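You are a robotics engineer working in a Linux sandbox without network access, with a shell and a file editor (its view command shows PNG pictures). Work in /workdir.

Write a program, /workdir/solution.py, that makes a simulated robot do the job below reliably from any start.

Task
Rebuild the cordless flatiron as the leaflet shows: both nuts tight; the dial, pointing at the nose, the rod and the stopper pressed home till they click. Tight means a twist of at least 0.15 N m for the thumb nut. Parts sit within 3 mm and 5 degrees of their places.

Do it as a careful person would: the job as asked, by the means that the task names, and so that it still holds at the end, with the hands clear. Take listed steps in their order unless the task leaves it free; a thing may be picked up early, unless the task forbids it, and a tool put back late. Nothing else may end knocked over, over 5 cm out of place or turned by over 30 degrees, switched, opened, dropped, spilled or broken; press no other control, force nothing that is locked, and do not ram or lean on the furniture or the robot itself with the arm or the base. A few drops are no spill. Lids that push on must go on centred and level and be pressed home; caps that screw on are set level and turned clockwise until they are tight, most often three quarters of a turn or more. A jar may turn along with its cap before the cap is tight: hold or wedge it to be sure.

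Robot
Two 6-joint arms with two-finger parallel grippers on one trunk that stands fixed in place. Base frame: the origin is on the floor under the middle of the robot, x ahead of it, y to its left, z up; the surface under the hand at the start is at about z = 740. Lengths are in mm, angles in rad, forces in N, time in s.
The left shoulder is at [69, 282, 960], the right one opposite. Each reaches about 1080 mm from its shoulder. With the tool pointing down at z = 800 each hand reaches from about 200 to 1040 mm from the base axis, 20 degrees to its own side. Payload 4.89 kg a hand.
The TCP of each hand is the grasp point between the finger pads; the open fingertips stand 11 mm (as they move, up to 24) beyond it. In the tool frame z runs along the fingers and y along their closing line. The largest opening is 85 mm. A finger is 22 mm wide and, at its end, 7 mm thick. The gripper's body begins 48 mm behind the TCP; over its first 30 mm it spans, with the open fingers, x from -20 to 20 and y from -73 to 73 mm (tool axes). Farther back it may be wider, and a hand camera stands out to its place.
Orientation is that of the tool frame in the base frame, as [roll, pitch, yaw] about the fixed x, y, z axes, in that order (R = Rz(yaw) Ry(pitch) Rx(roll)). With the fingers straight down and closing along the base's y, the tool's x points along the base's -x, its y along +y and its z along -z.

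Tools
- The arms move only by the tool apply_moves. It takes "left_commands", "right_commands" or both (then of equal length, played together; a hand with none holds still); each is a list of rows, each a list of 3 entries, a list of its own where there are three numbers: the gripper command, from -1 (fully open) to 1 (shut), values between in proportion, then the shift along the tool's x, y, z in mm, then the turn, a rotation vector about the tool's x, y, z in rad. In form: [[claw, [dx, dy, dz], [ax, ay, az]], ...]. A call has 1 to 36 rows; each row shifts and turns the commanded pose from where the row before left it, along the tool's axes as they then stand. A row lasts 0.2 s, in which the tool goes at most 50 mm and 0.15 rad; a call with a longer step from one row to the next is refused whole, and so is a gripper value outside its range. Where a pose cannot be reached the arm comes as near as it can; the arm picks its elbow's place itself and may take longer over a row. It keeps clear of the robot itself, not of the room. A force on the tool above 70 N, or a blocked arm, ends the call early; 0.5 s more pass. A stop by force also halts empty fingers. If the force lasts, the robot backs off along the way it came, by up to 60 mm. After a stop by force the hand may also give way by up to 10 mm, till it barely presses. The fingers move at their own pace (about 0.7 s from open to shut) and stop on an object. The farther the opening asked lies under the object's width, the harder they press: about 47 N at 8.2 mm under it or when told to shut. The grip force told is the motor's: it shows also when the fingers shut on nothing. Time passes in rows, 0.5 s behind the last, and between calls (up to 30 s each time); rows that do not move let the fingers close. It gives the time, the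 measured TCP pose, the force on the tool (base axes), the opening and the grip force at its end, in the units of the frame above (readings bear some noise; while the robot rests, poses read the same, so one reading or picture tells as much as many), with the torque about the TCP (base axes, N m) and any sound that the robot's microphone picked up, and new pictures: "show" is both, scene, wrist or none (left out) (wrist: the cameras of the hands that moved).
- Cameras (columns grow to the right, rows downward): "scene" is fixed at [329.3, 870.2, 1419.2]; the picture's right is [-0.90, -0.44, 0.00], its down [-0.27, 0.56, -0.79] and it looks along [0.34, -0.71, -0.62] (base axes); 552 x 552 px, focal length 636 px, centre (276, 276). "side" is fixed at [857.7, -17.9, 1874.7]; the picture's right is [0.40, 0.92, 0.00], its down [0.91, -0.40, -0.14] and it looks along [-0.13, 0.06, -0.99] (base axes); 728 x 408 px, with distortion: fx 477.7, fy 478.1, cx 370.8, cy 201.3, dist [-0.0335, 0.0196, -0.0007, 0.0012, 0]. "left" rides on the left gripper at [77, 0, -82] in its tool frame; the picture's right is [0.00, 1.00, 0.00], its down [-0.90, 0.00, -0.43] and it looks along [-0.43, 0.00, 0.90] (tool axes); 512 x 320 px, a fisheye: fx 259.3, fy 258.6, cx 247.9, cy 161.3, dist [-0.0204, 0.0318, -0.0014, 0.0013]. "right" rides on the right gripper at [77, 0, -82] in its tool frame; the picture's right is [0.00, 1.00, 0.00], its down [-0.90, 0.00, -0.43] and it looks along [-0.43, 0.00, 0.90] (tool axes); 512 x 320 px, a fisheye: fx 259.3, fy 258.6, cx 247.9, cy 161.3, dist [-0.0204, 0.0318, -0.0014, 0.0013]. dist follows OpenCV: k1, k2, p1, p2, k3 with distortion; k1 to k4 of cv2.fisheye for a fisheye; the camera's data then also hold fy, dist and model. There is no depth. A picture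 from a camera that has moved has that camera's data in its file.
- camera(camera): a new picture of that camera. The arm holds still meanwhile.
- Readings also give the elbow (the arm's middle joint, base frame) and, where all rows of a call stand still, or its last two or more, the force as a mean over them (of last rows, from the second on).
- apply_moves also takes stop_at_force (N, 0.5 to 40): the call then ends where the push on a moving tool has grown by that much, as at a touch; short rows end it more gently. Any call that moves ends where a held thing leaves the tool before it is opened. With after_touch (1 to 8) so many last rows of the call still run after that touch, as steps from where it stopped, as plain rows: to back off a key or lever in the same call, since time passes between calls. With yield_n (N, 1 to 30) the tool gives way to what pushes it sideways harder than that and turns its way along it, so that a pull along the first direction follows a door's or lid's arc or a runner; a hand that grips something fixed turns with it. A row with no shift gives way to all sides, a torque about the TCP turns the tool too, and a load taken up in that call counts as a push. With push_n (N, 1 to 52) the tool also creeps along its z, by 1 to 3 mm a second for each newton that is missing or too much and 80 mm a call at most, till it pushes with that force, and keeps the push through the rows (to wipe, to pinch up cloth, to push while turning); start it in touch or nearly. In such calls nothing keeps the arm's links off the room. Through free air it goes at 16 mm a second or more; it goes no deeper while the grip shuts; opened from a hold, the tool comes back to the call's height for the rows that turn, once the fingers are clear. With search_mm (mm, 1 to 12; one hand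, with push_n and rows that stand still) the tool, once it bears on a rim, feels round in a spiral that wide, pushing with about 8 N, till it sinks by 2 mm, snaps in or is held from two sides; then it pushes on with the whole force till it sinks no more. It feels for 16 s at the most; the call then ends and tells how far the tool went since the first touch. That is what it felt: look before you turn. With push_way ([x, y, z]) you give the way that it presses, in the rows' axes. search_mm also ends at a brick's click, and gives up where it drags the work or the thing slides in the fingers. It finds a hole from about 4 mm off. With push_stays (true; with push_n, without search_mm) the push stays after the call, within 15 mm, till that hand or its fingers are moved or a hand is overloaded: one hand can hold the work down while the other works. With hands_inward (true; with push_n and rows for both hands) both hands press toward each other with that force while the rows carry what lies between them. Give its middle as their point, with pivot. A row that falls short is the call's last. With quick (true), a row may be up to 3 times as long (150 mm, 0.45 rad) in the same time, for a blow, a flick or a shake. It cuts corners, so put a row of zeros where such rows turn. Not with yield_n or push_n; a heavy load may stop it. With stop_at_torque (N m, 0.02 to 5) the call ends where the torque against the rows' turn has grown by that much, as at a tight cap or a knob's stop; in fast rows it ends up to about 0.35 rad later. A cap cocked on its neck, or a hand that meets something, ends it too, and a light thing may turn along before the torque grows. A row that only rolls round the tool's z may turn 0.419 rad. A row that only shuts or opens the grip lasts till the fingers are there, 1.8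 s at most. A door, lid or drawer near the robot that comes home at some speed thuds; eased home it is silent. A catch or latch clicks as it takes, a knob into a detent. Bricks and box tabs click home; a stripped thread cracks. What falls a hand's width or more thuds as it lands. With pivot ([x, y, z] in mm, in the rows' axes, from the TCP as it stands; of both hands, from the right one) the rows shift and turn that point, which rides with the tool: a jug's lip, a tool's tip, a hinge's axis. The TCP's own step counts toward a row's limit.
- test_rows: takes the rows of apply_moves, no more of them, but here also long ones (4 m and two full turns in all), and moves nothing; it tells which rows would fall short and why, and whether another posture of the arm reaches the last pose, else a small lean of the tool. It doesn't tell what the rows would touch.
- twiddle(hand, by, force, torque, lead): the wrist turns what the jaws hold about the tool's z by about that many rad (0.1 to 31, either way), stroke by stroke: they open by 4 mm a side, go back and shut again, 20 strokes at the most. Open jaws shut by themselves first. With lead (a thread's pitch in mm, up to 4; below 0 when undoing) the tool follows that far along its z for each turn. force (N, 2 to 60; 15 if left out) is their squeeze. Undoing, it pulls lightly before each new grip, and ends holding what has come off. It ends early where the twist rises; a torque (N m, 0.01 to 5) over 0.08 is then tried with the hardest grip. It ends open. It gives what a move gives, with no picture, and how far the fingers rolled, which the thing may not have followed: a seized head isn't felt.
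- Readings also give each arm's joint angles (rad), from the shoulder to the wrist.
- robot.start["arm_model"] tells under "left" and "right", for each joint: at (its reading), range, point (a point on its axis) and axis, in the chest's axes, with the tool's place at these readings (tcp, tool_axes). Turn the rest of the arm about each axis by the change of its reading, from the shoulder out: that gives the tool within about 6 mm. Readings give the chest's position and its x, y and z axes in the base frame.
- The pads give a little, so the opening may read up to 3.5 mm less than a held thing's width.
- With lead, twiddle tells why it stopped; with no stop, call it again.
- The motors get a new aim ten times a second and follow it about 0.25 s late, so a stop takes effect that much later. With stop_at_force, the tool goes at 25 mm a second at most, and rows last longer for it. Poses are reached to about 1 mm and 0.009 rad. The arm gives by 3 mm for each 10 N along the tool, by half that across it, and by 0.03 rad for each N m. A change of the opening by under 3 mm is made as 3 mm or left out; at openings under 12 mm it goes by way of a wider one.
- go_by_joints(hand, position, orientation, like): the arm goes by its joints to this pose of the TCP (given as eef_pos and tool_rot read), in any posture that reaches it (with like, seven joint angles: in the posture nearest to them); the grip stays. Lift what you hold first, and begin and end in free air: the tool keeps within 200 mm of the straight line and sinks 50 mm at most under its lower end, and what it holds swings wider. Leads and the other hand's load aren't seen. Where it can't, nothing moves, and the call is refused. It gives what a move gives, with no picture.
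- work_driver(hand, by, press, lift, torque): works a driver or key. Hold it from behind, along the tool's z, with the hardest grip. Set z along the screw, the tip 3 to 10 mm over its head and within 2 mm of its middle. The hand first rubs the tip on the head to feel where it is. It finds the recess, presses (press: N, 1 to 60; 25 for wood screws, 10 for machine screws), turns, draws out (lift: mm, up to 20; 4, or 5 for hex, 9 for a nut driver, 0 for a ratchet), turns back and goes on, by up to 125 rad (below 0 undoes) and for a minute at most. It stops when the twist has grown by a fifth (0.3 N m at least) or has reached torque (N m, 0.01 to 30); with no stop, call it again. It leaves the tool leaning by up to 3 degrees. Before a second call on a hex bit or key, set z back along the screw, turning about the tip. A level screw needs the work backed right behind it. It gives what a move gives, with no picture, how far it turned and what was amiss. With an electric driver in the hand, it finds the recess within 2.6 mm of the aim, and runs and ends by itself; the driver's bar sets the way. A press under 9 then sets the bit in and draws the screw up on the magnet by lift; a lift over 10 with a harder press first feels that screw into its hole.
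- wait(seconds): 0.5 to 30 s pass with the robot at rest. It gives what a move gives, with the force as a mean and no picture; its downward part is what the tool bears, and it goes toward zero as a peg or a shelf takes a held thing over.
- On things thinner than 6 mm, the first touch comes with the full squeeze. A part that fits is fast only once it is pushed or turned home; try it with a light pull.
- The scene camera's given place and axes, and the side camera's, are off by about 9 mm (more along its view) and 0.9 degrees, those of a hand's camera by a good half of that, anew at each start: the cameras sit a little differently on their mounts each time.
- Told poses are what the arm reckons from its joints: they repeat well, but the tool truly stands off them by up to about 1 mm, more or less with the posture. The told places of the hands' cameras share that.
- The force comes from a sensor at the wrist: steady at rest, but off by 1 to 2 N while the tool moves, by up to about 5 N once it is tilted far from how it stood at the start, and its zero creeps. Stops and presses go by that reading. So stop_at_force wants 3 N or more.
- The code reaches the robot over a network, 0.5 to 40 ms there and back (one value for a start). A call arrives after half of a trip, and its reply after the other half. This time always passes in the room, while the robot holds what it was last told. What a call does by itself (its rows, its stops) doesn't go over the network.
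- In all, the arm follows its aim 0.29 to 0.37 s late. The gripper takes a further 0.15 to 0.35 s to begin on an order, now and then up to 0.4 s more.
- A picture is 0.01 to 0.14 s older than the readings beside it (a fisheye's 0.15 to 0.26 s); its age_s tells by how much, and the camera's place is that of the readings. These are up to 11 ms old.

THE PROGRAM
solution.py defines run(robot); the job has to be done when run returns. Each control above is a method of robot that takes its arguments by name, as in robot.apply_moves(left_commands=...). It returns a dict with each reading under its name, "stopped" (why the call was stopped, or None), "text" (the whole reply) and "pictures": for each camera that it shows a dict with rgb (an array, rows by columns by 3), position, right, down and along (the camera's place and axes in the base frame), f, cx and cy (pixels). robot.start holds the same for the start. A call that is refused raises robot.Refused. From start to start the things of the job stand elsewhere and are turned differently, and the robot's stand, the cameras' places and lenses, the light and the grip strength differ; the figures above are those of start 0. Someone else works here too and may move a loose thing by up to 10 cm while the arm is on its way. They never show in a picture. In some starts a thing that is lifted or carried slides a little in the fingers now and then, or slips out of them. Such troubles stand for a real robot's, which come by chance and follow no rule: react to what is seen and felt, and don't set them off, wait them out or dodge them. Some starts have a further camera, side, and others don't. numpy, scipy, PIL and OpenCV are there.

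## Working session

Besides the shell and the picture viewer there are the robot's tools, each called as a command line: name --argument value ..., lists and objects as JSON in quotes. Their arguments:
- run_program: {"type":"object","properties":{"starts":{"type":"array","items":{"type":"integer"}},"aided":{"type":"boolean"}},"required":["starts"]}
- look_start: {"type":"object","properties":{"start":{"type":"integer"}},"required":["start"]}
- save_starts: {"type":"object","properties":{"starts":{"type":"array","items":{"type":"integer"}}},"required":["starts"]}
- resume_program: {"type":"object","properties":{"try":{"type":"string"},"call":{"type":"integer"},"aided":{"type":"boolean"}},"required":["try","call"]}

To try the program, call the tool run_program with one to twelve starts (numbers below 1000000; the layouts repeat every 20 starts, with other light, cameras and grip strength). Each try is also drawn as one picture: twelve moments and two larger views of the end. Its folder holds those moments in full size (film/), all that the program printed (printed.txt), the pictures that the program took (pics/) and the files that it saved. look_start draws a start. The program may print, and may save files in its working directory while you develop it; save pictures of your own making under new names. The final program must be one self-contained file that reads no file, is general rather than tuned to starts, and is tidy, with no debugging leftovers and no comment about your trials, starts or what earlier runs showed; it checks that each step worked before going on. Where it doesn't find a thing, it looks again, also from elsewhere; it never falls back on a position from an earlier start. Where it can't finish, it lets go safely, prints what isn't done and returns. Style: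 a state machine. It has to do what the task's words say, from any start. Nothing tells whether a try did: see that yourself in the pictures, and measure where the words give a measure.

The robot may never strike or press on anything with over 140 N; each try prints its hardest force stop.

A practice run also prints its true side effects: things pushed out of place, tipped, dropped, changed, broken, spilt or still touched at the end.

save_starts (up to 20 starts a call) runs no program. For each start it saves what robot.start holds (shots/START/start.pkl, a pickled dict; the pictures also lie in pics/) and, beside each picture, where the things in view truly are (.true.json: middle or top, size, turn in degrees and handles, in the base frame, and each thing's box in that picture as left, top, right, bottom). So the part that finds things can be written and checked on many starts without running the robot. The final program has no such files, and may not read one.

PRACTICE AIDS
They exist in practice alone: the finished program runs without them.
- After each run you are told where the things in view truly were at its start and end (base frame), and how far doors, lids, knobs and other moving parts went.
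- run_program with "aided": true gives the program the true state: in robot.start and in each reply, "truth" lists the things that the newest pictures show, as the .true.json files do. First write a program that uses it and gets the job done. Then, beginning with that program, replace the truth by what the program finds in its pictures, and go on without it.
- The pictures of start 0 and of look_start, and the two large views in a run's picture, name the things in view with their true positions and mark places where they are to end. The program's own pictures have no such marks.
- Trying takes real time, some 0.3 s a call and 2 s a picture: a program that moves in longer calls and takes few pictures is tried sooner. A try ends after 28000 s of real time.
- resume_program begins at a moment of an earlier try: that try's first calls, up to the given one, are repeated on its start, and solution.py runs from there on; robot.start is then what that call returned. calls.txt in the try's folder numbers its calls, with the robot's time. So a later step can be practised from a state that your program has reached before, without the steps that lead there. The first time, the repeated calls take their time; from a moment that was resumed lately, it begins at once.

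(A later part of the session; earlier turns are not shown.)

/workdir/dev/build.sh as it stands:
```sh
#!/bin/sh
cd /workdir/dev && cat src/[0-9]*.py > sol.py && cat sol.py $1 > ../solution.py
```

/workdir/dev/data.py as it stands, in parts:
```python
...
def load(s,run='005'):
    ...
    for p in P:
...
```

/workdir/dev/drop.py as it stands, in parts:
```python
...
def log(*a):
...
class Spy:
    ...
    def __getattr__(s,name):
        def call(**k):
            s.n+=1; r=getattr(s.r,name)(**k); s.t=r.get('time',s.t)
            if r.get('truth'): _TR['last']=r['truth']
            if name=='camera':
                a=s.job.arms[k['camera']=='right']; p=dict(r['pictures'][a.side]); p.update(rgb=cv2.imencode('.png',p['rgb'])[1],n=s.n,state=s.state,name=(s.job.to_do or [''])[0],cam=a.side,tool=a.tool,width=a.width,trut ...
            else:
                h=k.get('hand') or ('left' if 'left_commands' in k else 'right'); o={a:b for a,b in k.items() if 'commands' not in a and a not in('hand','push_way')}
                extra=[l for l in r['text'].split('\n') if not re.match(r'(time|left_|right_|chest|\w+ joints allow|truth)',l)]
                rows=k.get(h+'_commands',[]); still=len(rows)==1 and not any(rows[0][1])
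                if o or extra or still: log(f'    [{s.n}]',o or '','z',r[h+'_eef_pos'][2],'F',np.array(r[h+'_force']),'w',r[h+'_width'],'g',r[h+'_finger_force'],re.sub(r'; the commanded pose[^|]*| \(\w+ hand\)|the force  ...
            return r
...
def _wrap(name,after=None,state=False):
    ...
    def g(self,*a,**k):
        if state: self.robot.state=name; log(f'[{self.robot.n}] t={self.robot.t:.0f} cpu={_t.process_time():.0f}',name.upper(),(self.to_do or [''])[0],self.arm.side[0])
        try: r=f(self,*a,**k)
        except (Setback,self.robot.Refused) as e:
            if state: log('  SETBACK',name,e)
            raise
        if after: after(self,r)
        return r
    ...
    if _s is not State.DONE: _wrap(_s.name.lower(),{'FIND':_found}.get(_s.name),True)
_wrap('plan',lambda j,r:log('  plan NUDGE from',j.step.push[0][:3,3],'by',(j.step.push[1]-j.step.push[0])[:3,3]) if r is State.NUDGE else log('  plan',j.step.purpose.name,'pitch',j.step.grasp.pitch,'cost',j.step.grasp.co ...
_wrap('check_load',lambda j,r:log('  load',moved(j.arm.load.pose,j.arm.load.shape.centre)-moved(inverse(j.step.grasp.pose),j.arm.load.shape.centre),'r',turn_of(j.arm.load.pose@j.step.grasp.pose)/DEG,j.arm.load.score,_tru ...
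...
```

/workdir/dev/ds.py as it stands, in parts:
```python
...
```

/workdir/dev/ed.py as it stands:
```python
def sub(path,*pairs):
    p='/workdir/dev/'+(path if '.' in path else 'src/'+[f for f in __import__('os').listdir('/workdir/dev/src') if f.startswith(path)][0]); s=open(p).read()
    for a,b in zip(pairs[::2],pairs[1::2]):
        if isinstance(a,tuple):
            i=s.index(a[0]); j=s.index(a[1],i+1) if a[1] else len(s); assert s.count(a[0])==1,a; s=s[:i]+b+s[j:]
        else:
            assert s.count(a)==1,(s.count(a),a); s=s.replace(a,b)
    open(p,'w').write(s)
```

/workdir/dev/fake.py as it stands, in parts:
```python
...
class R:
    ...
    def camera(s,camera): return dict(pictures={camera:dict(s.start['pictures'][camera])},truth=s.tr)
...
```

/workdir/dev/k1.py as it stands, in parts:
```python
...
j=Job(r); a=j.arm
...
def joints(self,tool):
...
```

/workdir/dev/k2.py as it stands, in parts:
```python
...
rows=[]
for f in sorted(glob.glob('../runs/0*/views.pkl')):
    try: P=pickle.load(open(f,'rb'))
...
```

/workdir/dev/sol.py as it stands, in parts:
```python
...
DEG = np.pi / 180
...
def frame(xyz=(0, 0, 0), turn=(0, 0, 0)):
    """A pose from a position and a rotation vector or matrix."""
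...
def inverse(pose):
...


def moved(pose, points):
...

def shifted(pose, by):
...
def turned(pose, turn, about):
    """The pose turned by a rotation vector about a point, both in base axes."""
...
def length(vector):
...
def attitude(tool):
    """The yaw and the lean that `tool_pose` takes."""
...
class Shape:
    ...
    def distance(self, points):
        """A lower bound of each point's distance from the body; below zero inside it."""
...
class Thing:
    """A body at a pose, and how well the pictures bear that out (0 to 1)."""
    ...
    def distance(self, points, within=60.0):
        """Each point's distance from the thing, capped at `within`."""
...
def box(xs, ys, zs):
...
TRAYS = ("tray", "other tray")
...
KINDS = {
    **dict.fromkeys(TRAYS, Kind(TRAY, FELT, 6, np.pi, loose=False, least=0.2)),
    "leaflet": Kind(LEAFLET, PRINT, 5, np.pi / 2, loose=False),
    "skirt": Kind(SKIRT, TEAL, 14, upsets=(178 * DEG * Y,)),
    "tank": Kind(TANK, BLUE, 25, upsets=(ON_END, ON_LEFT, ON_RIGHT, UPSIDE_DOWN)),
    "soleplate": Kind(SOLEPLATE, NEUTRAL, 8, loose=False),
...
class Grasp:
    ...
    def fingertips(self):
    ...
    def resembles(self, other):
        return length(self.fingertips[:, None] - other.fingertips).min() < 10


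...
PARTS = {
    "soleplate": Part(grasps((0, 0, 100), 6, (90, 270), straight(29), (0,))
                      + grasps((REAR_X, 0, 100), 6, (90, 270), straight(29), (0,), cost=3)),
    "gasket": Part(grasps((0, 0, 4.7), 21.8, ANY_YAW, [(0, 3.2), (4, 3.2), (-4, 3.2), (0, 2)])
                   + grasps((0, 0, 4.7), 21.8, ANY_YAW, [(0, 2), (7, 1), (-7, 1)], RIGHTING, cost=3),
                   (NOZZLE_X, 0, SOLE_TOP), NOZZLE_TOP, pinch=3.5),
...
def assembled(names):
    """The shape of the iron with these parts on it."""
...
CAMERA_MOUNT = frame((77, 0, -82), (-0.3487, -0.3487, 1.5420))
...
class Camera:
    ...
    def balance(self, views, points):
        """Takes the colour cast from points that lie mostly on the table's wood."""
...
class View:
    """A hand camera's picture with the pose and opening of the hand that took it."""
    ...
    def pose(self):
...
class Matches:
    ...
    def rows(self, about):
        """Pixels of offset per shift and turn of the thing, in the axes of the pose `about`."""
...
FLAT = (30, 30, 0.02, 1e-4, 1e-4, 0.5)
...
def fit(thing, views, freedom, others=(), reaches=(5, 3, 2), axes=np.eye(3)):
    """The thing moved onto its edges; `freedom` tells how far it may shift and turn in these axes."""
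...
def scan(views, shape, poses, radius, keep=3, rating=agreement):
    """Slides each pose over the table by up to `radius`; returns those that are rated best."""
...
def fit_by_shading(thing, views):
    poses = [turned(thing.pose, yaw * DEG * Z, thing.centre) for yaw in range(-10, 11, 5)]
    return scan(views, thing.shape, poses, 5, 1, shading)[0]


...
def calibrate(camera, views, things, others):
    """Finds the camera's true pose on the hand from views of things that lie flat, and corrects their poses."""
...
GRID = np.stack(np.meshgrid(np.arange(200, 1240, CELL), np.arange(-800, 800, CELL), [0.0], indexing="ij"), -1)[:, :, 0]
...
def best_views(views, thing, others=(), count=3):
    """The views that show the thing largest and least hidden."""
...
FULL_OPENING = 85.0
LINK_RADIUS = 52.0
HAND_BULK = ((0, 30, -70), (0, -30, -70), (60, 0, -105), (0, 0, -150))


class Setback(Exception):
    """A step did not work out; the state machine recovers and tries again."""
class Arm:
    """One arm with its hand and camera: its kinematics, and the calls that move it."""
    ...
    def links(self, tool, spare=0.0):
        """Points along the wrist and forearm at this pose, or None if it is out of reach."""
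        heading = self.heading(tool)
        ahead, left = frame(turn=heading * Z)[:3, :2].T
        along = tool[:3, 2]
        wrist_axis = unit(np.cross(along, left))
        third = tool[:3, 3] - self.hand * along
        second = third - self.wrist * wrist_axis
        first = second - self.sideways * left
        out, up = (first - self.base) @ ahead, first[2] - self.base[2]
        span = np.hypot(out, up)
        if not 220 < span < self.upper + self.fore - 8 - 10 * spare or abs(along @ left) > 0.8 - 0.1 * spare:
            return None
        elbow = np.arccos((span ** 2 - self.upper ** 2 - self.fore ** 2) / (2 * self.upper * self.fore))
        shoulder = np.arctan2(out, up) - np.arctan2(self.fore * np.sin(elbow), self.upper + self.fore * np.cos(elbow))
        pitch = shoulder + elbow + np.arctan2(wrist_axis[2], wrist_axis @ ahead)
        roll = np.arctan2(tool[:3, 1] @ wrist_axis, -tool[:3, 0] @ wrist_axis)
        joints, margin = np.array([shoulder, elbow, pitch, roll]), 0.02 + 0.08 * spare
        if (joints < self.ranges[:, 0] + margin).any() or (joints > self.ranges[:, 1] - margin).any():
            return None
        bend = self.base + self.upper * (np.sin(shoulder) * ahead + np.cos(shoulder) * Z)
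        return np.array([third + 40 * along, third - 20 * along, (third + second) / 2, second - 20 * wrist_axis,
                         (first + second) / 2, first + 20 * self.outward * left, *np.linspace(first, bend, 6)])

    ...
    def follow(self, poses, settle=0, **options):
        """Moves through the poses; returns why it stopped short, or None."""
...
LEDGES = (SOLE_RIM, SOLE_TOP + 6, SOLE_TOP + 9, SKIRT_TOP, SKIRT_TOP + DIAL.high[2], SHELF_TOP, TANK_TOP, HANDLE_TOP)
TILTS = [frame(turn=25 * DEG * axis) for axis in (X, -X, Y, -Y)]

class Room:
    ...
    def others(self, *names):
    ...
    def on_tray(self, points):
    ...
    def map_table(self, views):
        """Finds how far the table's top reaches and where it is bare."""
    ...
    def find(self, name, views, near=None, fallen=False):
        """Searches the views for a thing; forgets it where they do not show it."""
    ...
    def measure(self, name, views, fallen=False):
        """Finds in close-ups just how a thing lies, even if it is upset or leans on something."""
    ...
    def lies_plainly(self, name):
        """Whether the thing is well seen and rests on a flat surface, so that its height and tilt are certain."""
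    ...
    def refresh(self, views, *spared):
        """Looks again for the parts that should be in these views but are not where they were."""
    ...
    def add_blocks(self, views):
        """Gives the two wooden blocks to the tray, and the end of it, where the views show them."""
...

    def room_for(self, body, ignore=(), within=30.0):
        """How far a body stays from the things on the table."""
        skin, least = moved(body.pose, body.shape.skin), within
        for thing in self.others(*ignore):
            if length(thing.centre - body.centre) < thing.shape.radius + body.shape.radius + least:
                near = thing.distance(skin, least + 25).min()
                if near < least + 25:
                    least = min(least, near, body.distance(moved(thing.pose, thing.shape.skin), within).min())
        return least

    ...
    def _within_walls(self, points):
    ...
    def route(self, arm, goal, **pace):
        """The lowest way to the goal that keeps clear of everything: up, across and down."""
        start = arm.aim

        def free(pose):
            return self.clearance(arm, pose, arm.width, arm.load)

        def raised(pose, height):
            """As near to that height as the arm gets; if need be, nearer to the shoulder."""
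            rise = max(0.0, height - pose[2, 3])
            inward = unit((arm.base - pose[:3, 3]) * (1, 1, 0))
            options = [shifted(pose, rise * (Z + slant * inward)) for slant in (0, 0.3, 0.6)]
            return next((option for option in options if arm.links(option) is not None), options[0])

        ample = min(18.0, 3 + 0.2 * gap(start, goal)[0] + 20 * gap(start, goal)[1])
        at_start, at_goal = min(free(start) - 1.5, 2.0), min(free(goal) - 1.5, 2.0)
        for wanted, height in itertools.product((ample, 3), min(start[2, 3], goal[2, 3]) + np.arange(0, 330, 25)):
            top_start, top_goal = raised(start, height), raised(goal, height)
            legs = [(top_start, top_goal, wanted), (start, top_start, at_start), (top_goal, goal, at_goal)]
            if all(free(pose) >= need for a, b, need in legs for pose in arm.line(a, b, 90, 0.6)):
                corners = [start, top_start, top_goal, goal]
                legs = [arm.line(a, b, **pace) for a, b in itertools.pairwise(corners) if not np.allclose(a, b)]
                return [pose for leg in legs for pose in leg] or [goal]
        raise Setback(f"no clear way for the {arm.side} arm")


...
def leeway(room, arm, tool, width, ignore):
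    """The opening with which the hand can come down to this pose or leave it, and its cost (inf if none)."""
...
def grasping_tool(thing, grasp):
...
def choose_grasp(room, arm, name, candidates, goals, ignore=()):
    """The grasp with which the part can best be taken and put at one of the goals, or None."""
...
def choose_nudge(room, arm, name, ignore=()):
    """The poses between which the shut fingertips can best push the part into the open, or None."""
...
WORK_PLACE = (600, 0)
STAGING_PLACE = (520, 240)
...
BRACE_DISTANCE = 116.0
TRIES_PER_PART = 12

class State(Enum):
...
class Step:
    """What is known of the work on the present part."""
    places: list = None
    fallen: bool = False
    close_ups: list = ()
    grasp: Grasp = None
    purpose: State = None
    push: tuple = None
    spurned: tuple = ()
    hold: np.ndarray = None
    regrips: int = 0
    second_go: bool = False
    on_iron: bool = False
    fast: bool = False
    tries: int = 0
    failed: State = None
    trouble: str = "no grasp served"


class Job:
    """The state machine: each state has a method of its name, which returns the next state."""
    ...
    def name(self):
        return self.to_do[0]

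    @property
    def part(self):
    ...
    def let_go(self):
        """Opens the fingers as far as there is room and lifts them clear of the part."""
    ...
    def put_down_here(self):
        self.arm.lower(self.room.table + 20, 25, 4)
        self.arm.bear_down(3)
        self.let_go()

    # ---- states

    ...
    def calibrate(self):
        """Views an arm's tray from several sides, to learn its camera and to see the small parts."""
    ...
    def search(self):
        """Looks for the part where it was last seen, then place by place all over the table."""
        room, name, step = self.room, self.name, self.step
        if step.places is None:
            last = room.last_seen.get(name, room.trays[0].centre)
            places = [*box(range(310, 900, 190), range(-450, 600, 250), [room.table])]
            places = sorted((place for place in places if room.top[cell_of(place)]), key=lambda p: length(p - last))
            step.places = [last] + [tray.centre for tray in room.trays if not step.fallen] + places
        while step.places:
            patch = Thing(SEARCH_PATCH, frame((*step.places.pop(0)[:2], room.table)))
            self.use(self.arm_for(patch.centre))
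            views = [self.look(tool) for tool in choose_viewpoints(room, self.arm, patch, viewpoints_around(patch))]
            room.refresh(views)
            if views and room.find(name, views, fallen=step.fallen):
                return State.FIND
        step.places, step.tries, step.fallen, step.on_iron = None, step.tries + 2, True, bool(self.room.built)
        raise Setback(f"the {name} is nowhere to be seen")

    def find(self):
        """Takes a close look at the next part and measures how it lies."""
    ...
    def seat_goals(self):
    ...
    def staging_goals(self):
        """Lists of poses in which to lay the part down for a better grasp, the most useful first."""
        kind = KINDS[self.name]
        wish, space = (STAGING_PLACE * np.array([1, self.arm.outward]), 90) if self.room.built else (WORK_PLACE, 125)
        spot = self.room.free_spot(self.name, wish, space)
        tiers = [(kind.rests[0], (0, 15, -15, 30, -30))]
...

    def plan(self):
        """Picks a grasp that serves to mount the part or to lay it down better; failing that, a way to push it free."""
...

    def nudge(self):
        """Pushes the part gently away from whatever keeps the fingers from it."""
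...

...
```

```bash
cd /workdir/dev; sh build.sh; sed -i "s#'../runs/0\*/views.pkl'#'../runs/01*/views.pkl')+glob.glob('../runs/00[7-9]*/views.pkl'#; s/\[:40\]/[:22]/" k2.py; python k2.py | tail -n +2 | cut -c1-130; cat > k3.py <<'E'
from k1 import *
def views(run,s,lo,hi):
    out=[]
    for f in sorted(glob.glob(f'/workdir/runs/{run:03d}_start{s}/pics/*t.json')):
        n=int(f.split('/')[-1][:3])
        if lo<=n<=hi:
            q=json.load(open(f)); q['rgb']=cv2.imread(f[:-4]+'png')[...,::-1].copy()
            out.append(View(q,j.arms['right' in f].camera,frame(q['position'],np.array([q['right'],q['down'],q['along']]).T)@inverse(CAMERA_MOUNT),85))
    return out
if __name__=='__main__':
    V=views(14,503,1,27)
    for arm in j.arms: arm.camera.balance([v for v in V if v.camera is arm.camera],box(range(420, 580, 5), range(-400, 400, 5), [740]))
    j.room.map_table(V); print(j.room.right_wall,j.room.back_wall)
    T=views(14,503,469,469)[0].tool
    for d in (0,10,-10):
        U=turned(T,d*DEG*Z,(731,-405,757)); print(joints(a,U), j.room._within_walls(a.links(U))-LINK_RADIUS)
E
python k3.py | tail -n +2
```

```text
010_start216 470 stopper [  2.48  -0.79  -1.69 595.06] []
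012_start316 463 stopper [  2.4   -0.79  -1.62 601.73] []
012_start318 556 stopper [  2.54   0.77   1.22 278.73] []
013_start409 435 stopper [  3.27   0.76   1.94 291.89] []
013_start411 516 stopper [  3.3   -0.76  -1.97 301.93] []
009_start108 401 stopper [  1.98   0.76   1.13 582.41] []
012_start317 754 stopper [  3.14  -0.76  -2.01 407.44] []
012_start314 681 stopper [  2.56  -0.73  -1.69 530.38] ['the fingers met something on their way to the stopper']
012_start314 721 stopper [  2.57  -0.73  -1.69 529.66] ['the fingers met something on their way to the stopper']
012_start314 644 stopper [  2.56  -0.73  -1.7  529.58] ['the fingers met something on their way to the stopper']
008_start16/ 354 stopper [  2.45  -0.73  -1.7  594.07] []
012_start314 605 stopper [  2.75  -0.71  -1.9  525.2 ] ['the fingers met something on their way to the stopper']
013_start406 414 rear nut [  2.52   0.71   1.64 531.91] []
012_start308 411 front nut [  2.18  -0.7   -1.43 604.69] []
012_start308 256 heel block [  2.11   0.68   1.22 541.19] []
012_start319 389 front nut [  2.07  -0.68  -1.17 552.19] []
012_start319 588 stopper [  1.55  -0.63  -0.68 625.  ] []
011_start304 804 rod [  2.2   -0.63  -1.65 675.01] []
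011_start301 901 rod [  2.19  -0.62  -1.44 598.38] []
009_start112 452 rod [  2.8    0.62   1.73 353.53] []
011_start304 476 rear nut [  1.6    0.62   0.93 706.76] []
011_start311 789 rod [  2.5   -0.62  -1.7  534.79] []
-672.0 1136.0
[ -0.42   0.66   2.09   3.28   0.57   2.37 411.57] 14.995133243408304
[ -0.45   0.65   2.04   3.08   0.65   2.14 428.63] -4.433707468434818
[ -0.37   0.67   2.12   3.44   0.47   2.58 400.34] 36.12610145055771
```

```bash
cd /workdir/dev; python - <<'E'
from ed import sub
sub('30','''    poses = [turned(thing.pose, yaw * DEG * Z, thing.centre) for yaw in range(-10, 11, 5)]
''','''    """The round thing moved onto its shading; if it lies on its side, also turned."""
    yaws = range(-10, 11, 5) if abs(thing.pose[2, 2]) < 0.9 else (0,)
    poses = [turned(thing.pose, yaw * DEG * Z, thing.centre) for yaw in yaws]
''')
sub('25','''        return length(self.fingertips[:, None] - other.fingertips).min() < 10
''','''        """Whether both come from much the same side and put a fingertip in much the same place."""
        return (self.pose[:3, 2] @ other.pose[:3, 2] > np.cos(35 * DEG)
                and length(self.fingertips[:, None] - other.fingertips).min() < 10)
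''')
sub('50','''        for wanted, height in itertools.product((ample, 3), min(start[2, 3], goal[2, 3]) + np.arange(0, 330, 25)):
''','''        heights = min(start[2, 3], goal[2, 3]) + np.arange(0, 330, 25)
        way_out = (min(at_start - 3, 2.0), self.table + HEADROOM)
        for wanted, height in [*itertools.product((ample, 3), heights), way_out]:
''','''TILTS = [''','''HEADROOM = 220.0
TILTS = [''')
sub('70','TRIES_PER_PART = 12','TRIES_PER_PART = 20\nFINGER_ROOM = 20.0',
'''    spurned: tuple = ()
''','''    spurned: tuple = ()
    in_the_way: str = None
    cleared: tuple = ()
''',
'''        return self.to_do[0]
''','''        return self.step.in_the_way or self.to_do[0]
''',
'''        room, name, step = self.room, self.name, self.step
        if step.places is None:
''','''        room, name, step = self.room, self.name, self.step
        if step.in_the_way:
            return self.turn_to(None)
        if step.places is None:
''',
('    def plan(self):','    def nudge(self):'),'''    def pick_grasp(self, ignore):
        """Picks a grasp that serves to mount the part or else to lay it down better; tells whether there is one."""
        room, step = self.room, self.step
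        untried = [grasp for grasp in self.part.grasps if not any(map(grasp.resembles, step.spurned))]
        plans = [(State.SET_DOWN, untried, goals) for goals in self.staging_goals()]
        if room.built and not step.in_the_way and (step.on_iron or room.lies_plainly(self.name)):
            direct = [grasp for grasp in untried if grasp.pitch in self.part.mount_pitches]
            plans.insert(0, (State.MOUNT, direct, self.seat_goals()))
        for step.purpose, candidates, goals in plans:
            step.grasp = choose_grasp(room, self.arm, self.name, candidates, goals, ignore)
            if step.grasp:
                return True
        return False

    def pick_nudge(self, ignore):
        self.step.push = None if self.step.on_iron else choose_nudge(self.room, self.arm, self.name, ignore)
        return bool(self.step.push)

    def turn_to(self, neighbour):
        """Goes on with a neighbour that is in the way, or with None with the part itself."""
        step = self.step
        step.in_the_way, step.cleared, step.spurned = neighbour, step.cleared + (neighbour,), ()
        return State.FIND

    def plan(self):
        """Decides how to get at the part: grip it, lay a neighbour aside first, or push it free."""
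        step = self.step
        if len(step.spurned) < 2 and self.pick_grasp(()):
            return State.GRIP
        if step.in_the_way:
            return self.turn_to(None)
        movable = [name for name in self.to_do[1:] if name not in step.cleared and not step.on_iron]
        neighbour = self.room.nearest(self.name, movable, FINGER_ROOM)
        if neighbour:
            return self.turn_to(neighbour)
        if self.pick_nudge(()):
            return State.NUDGE
        if self.pick_grasp(self.to_do):
            return State.GRIP
        if self.pick_nudge(self.to_do):
            return State.NUDGE
        step.spurned = ()
        raise Setback(f"the fingers cannot get at the {self.name}")

''',
'''        self.let_go()
        return State.FIND if self.room.built else State.CHECK
''','''        self.let_go()
        return State.CHECK if self.name == "soleplate" else self.turn_to(None)
''',
'''        wish, space = (STAGING_PLACE * np.array([1, self.arm.outward]), 90) if self.room.built else (WORK_PLACE, 125)
''','''        wish, space = (STAGING_PLACE * np.array([1, self.arm.outward]), 90) if kind.loose else (WORK_PLACE, 125)
''')
sub('50','''    def room_for(self, body''','''    def nearest(self, name, names, within):
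        """The one of these things that lies nearest to the named one, if it is within that distance."""
        thing = self.things[name]
        skin = moved(thing.pose, thing.shape.skin)
        gaps = {other: self.things[other].distance(skin).min() for other in names if other in self.things}
        return min((other for other in gaps if gaps[other] < within), key=gaps.get, default=None)

    def room_for(self, body''')
sub('dbg.py',"name=(s.job.to_do or [''])[0]","name=s.job.name if s.job.to_do else ''","(self.to_do or [''])[0]","self.name if self.to_do else ''",
"_wrap('plan',lambda j,r:","_wrap('plan',lambda j,r:log('  SETBACK plan (turn to)',j.name) if r is State.FIND else ")
E
cat > probe.py <<'E'

import re
def run(robot):
    def show(tag,r): print(tag,r['right_eef_pos'],r['right_joint angles'],r['right_force'],[l[:330] for l in r['text'].split('\n') if not re.match(r'(time|left_|right_|chest|truth)',l)])
    show('start',robot.start)
    a=Arm.__new__(Arm); a.robot,a.side,a.reading,a.opening,a.clicked=robot,'right',robot.start,36,False; a.aim=a.tool
    a.follow([shifted(a.aim,z*Z) for z in (10,20)]); show('rise',a.reading)
    for k in range(3):
        a.follow([shifted(a.aim,-z*Z) for z in (4,8,12)],stop_at_force=7); show('lower',a.reading)
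E
sh build.sh probe.py; cat n5.py; cat drop.py | head -40
```

```text
from ds import *
class R: start=pickle.load(open('/workdir/shots/8/start.pkl','rb')); Refused=KeyError
for tag,g,room,W in groups('12_31[34]',lambda g:g['state']=='find' and (g['name'],g['n']) in(('skirt',140),('skirt',152),('stopper',581))):
    name=g['name']; room.measure(name,W[-2:],True); room.bare|=room.on_tray(GRID)
    j=Job(R); j.room=room; j.to_do=[name]; j.arm=j.arm_for(room.things[name].centre); j.arm.partner.aim=j.arm.partner.rest
    st=j.plan(); p=choose_nudge(room,j.arm,name); print(tag,name,st,j.step.purpose,j.step.grasp and (j.step.grasp.pitch,j.step.grasp.cost),p and (p[0][:3,3],(p[1]-p[0])[:3,3]))


# ---- development logging
import pickle,time as _t,traceback,re
np.set_printoptions(precision=1,suppress=True,linewidth=200)
_L=[]; _P=[]; _TR={}
TN={'soleplate':'soleplate','skirt':'iron skirt','tank':'water tank','heel block':'heel block','handle':'iron handle','dial':'thermostat dial','gasket':'steam gasket','front nut':'thumb nut','rear nut':'thumb nut','rod':'anti-scale rod','stopper':'filler stopper'}
def log(*a):
    with open('log.txt','a') as f: print(*[round(float(x),2) if isinstance(x,(float,np.floating)) else x for x in a],file=f)
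def ps(T): return f"{T[:3,3]} r{turn_of(T)/DEG}"
class Spy:
    def __init__(s,r): s.r=r; s.start=r.start; s.Refused=r.Refused; s.n=0; s.t=0; s.job=None; s.state=''
    def __getattr__(s,name):
        def call(**k):
            s.n+=1; r=getattr(s.r,name)(**k); s.t=r.get('time',s.t)
            if r.get('truth'): _TR['last']=r['truth']
            if name=='camera':
                a=s.job.arms[k['camera']=='right']; p=dict(r['pictures'][a.side]); p.update(rgb=cv2.imencode('.png',p['rgb'])[1],n=s.n,state=s.state,name=(s.job.to_do or [''])[0],cam=a.side,tool=a.tool,width=a.width,truth=r.get('truth'),mount=a.camera.mount,cast=a.camera.cast,load=None if a.load is None else a.load.pose,things={n:(t.pose,t.score,t.shape is FITTINGS_TRAY) for n,t in s.job.room.things.items()},built=s.job.room.built); _P.append(p)
            else:
                h=k.get('hand') or ('left' if 'left_commands' in k else 'right'); o={a:b for a,b in k.items() if 'commands' not in a and a not in('hand','push_way')}
                extra=[l for l in r['text'].split('\n') if not re.match(r'(time|left_|right_|chest|\w+ joints allow|truth)',l)]
                rows=k.get(h+'_commands',[]); still=len(rows)==1 and not any(rows[0][1])
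                if o or extra or still: log(f'    [{s.n}]',o or '','z',r[h+'_eef_pos'][2],'F',np.array(r[h+'_force']),'w',r[h+'_width'],'g',r[h+'_finger_force'],re.sub(r'; the commanded pose[^|]*| \(\w+ hand\)|the force on the tool changed by as much as was asked','',' | '.join(extra))[:400])
            return r
        return call
def _truth(name,c,R=np.eye(3)):
    t=[t for t in _TR.get('last',[]) if t['name']==TN[name]]
    if not t: return ''
    t=min(t,key=lambda t:length(t['centre']-c)); return f"err {(c-t['centre'])@R} true yaw {t['yaw']} tilt {t['tilt']}"
def _wrap(name,after=None,state=False):
    f=getattr(Job,name)
    def g(self,*a,**k):
        if state: self.robot.state=name; log(f'[{self.robot.n}] t={self.robot.t:.0f} cpu={_t.process_time():.0f}',name.upper(),(self.to_do or [''])[0],self.arm.side[0])
        try: r=f(self,*a,**k)
        except (Setback,self.robot.Refused) as e:
            if state: log('  SETBACK',name,e)
            raise
        if after: after(self,r)
        return r
    setattr(Job,name,g)
```

resume_program --try "014_start510" --call 555 --aided true

```text
start 510: the program ran to its end; ended at 1219 s after 4 calls; force stops 0; side effects: none; picture: runs/016_start510/film.png
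truly, at the start (base frame, mm): soleplate middle [625.0, -21.0, 795.0], turned -4.0 degrees; steam gasket middle [580.0, -358.0, 751.0], turned -70.0 degrees; iron skirt middle [683.0, 260.0, 759.0], turned -15.0 degrees; water tank middle [728.0, 533.0, 767.0], turned -132.0 degrees; heel block middle [753.0, 366.0, 773.0], turned -65.0 degrees; iron handle middle [764.0, -313.0, 754.0], turned -84.0 degrees; thermostat dial middle [593.0, -290.0, 752.0], turned 68.0 degrees; thumb nut middle [535.0, -236.0, 754.0], turned 10.0 degrees; thumb nut middle [686.0, -266.0, 754.0], turned -168.0 degrees; anti-scale rod middle [643.0, -434.0, 754.0], turned 134.0 degrees; filler stopper middle [544.0, -433.0, 755.0], turned -61.0 degrees; housing tray middle [695.0, 309.0, 745.0], turned -105.0 degrees; fittings tray middle [665.0, -322.0, 753.0], turned -84.0 degrees
truly, at the end (base frame, mm): soleplate middle [600.0, -2.0, 795.0], turned -1.0 degrees; steam gasket middle [581.0, -2.0, 755.0], turned 44.0 degrees; iron skirt middle [601.0, -2.0, 763.0], turned 0.0 degrees; water tank middle [550.0, -2.0, 797.0], turned 0.0 degrees; heel block middle [700.0, -3.0, 797.0], turned -180.0 degrees; iron handle middle [626.0, -2.0, 833.0], turned 0.0 degrees; thermostat dial middle [639.0, -2.0, 777.0], turned 0.0 degrees; thumb nut middle [699.0, -3.0, 849.0], turned -74.0 degrees; thumb nut middle [552.0, -2.0, 849.0], turned 166.0 degrees; anti-scale rod middle [643.0, -434.0, 754.0], turned 134.0 degrees; filler stopper middle [308.0, -35.0, 749.0], turned 89.0 degrees; housing tray middle [695.0, 309.0, 745.0], turned -105.0 degrees
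start [283.3, -35.0, 774.6] [1.126, 0.768, 0.0, 2.435, 3.725, 2.351, -2.253] [1.5, 0.2, 0.3] ["right hand out of reach, approached as far as the arm can: row 6 (row 6: the arm would meet the robot's body; short by 4.0 mm and 0.0 rad)", "right joints allow a turn about the tool's z of: [0.0, 0.0]"]
rise [283.3, -35.2, 793.9] [1.126, 0.698, 0.0, 2.449, 3.667, 2.349, -2.253] [1.6, 0.2, -0.1] ["right joints allow a turn about the tool's z of: [2.269, -0.698]"]
lower [284.0, -34.9, 782.6] [1.126, 0.74, 0.0, 2.44, 3.7, 2.349, -2.255] [1.7, 0.1, 0.5] ["right joints allow a turn about the tool's z of: [2.094, -0.698]"]
lower [284.1, -35.1, 773.8] [1.126, 0.771, 0.0, 2.433, 3.726, 2.349, -2.255] [1.6, 0.2, 0.1] ["right hand out of reach, approached as far as the arm can: row 3 (row 3: the arm would meet the robot's body; short by 3.0 mm and 0.0 rad)", "right joints allow a turn about the tool's z of: [0.0, 0.0]"]
lower [284.0, -35.1, 773.7] [1.126, 0.771, 0.0, 2.433, 3.726, 2.349, -2.255] [1.6, 0.1, 0.4] ["right hand out of reach, approached as far as the arm can: row 1 (row 1: the arm would meet the robot's body; short by 4.0 mm and 0.0 rad)", "right joints allow a turn about the tool's z of: [0.0, 0.0]"]
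```

```bash
cd /workdir/dev; python - <<'E'
from ed import sub
sub('40','''        elbow = np.arccos(''','''        if length(np.array([first, second, third])[:, :2]).min() < TRUNK_ROOM:
            return None
        elbow = np.arccos(''','LINK_RADIUS = 52.0\n','LINK_RADIUS = 52.0\nTRUNK_ROOM = 200.0\n')
s=open('drop.py').read(); d=open('dbg.py').read()
for a,b in (("name=(s.job.to_do or [''])[0]","name=s.job.name if s.job.to_do else ''"),("(self.to_do or [''])[0]","self.name if self.to_do else ''"),("_wrap('plan',lambda j,r:","_wrap('plan',lambda j,r:log('  SETBACK plan (turn to)',j.name) if r is State.FIND else ")): s=s.replace(a,b)
open('drop.py','w').write(s)
E
sh build.sh; cat > k4.py <<'E'
from k3 import *
import sol,time
sol.TRUNK_ROOM=0; rows=[]
for f in sorted(glob.glob('../runs/01[123]*/views.pkl')):
    for p in pickle.load(open(f,'rb')):
        L=j.arms[p['cam']=='right'].links(p['tool'])
        if L is not None: rows.append((round(length(L[:6,:2]).min()),f[8:20],p['n'],p['state'],p['name']))
print(sorted(rows)[:8]); sol.TRUNK_ROOM=200
def setup(s,trays,iron,built):
    global j
    J=Job(r); V=views(14,s,1,27)
    for arm in j.arms: arm.camera.balance([v for v in V if v.camera is arm.camera],box(range(420, 580, 5), range(-400, 400, 5), [740]))
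    J.room.map_table(V)
    for name in KINDS:
        if name not in ('dial','stopper'): J.room.find(name,V)
    J.room.add_blocks(V); W=[v for v in V if v.camera is a.camera]+views(14,s,28,42)
    things=J.room.others("leaflet", "rod", "stopper", *TRAYS); a.camera.mount=CAMERA_MOUNT; calibrate(a.camera,W,things,[J.room.things['leaflet']])
    for name,thing in J.room.things.items():
        ch=best_views(W,thing,count=4)
        if thing not in things and ch: J.room.things[name]=fit(scan(ch,thing.shape,[thing.pose],16)[0],ch,FLAT)
    J.room.built=tuple(list(PARTS)[:built]); J.to_do=list(PARTS)[built:]
    for n in J.room.built: J.room.things.pop(n,None)
    J.room.things['soleplate']=Thing(assembled(J.room.built),frame((iron[0]-48,iron[1],740))); J.room.bare|=J.room.on_tray(GRID)
    J.arm.partner.aim=J.arm.partner.rest
    return J
def show(J):
    t=time.time(); st=J.plan(); g=J.step.grasp
    print(' ',J.name,st,J.step.purpose,g and (g.pitch,g.cant,g.cost,attitude(grasping_tool(J.room.things[J.name],g)),leeway(J.room,J.arm,grasping_tool(J.room.things[J.name],g),g.width,(J.name,)),moved(J.room.things[J.name].pose,g.fingertips)[:,2]-J.room.table),round(time.time()-t,1)); return st
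for s,built,iron,vs in ((502,1,(596,-15),(92,95)),(502,1,(596,-15),(121,123)),(503,9,(601,0),(465,467)),(510,9,(600,0),(601,603))):
    J=setup(s,None,iron,built); W=views(14,s,*vs); name=J.name
    J.room.find(name,W); J.room.refresh(W,name); print(s,J.room.measure(name,W),J.room.things[name].centre,'rod',J.room.things.get('rod') and (J.room.things['rod'].centre,J.room.things['rod'].score))
    for k in range(3):
        st=show(J)
        if st is State.GRIP: J.step.spurned+=(J.step.grasp,)
        else: break
    if J.step.in_the_way:
        J.room.measure(J.name,W); show(J); del J.room.things[J.name]; J.turn_to(None); show(J)
E
export OMP_NUM_THREADS=1 OPENBLAS_NUM_THREADS=1; python k4.py | tail -n +2 | sed 's/np.float64//g; s/array//g' | cut -c1-420
```

```text
[(140, '012_start309', 1042, 'search', 'rod'), (152, '012_start317', 754, 'grip', 'stopper'), (201, '011_start302', 211, 'find', 'skirt'), (201, '011_start302', 232, 'find', 'skirt'), (216, '011_start302', 228, 'search', 'skirt'), (233, '012_start309', 764, 'search', 'rod'), (233, '012_start309', 1050, 'search', 'rod'), (234, '012_start309', 973, 'search', 'rod')]
502 True [ 529.23 -490.85  750.76] rod (([ 556.53, -487.06,  753.87]), (0.5784508914003385))
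  gasket State.GRIP State.MOUNT (0, 0.17453292519943295, 10.0, ((-0.2617994620114545), ([-0.17,  0.05,  0.  ])), (29.8, 2.5), ([7.51, 7.51])) 1.3
  rod State.FIND State.SET_DOWN None 2.1
  rod State.GRIP State.SET_DOWN (-90, 0.0, 4.199999999999999, ((1.17124312136759), ([-0.02,  0.01,  0.  ])), (22, 9), ([10.82, 10.82])) 0.7
  gasket State.GRIP State.MOUNT (0, 0.17453292519943295, 10.0, ((-1.0471975596429866), ([-0.09,  0.15,  0.  ])), (39.8, 0), ([7.51, 7.51])) 1.1
502 True [ 539.93 -472.57  750.76] rod (([ 556.53, -487.07,  753.88]), (0.5782535186062513))
  rod State.FIND State.SET_DOWN None 3.2
  rod State.GRIP State.SET_DOWN (-90, 0.0, 6.0, ((1.1687004961882332), ([-0.03,  0.01,  0.  ])), (14.8, 5), ([13.7, 13.7])) 0.6
  gasket State.GRIP State.MOUNT (0, 0.0, 1.4, ((-1.3089969389956893), ([-0., -0.,  0.])), (39.8, 0), ([7.51, 7.51])) 0.7
503 True [ 730.73 -405.27  757.4 ] rod (([ 786.69, -440.38,  753.87]), (0.6803532652183097))
  stopper State.GRIP State.SET_DOWN (-135, 0.0, 2.0, ((-2.617993877991494), ([ 0.39, -0.68,  0.  ])), (36, 0), ([17.24, 17.24])) 0.8
  stopper State.GRIP State.SET_DOWN (-180, 0.0, 4.9, ((0.2617993877991497), ([-0., -0.,  0.])), (30, 1), ([8.3, 8.3])) 4.5
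  stopper State.NUDGE State.SET_DOWN (-180, 0.0, 4.9, ((0.2617993877991497), ([-0., -0.,  0.])), (30, 1), ([8.3, 8.3])) 0.2
510 True [308.61 -35.49 749.37] rod (([ 643.05, -435.71,  753.89]), (0.760558690803906))
  stopper State.GRIP State.SET_DOWN (-90, 0.0, 2.8, ((-3.11190029211441), ([ 0.  , -0.03,  0.  ])), (36, 0), ([2.23, 2.23])) 0.4
  stopper State.GRIP State.SET_DOWN (135, 0.0, 2.0, ((0.029692361475383382), ([-0.02,  0.75,  0.  ])), (36, 0), ([8.3, 8.3])) 0.3
  stopper State.NUDGE State.SET_DOWN (135, 0.0, 2.0, ((0.029692361475383382), ([-0.02,  0.75,  0.  ])), (36, 0), ([8.3, 8.3])) 0.1
```

```bash
cd /workdir/dev; sh build.sh dbg.py; rm -rf src_017; cp -r src src_017; python -m py_compile ../solution.py; rm -rf ../__pycache__
```

```text
(no output)
```

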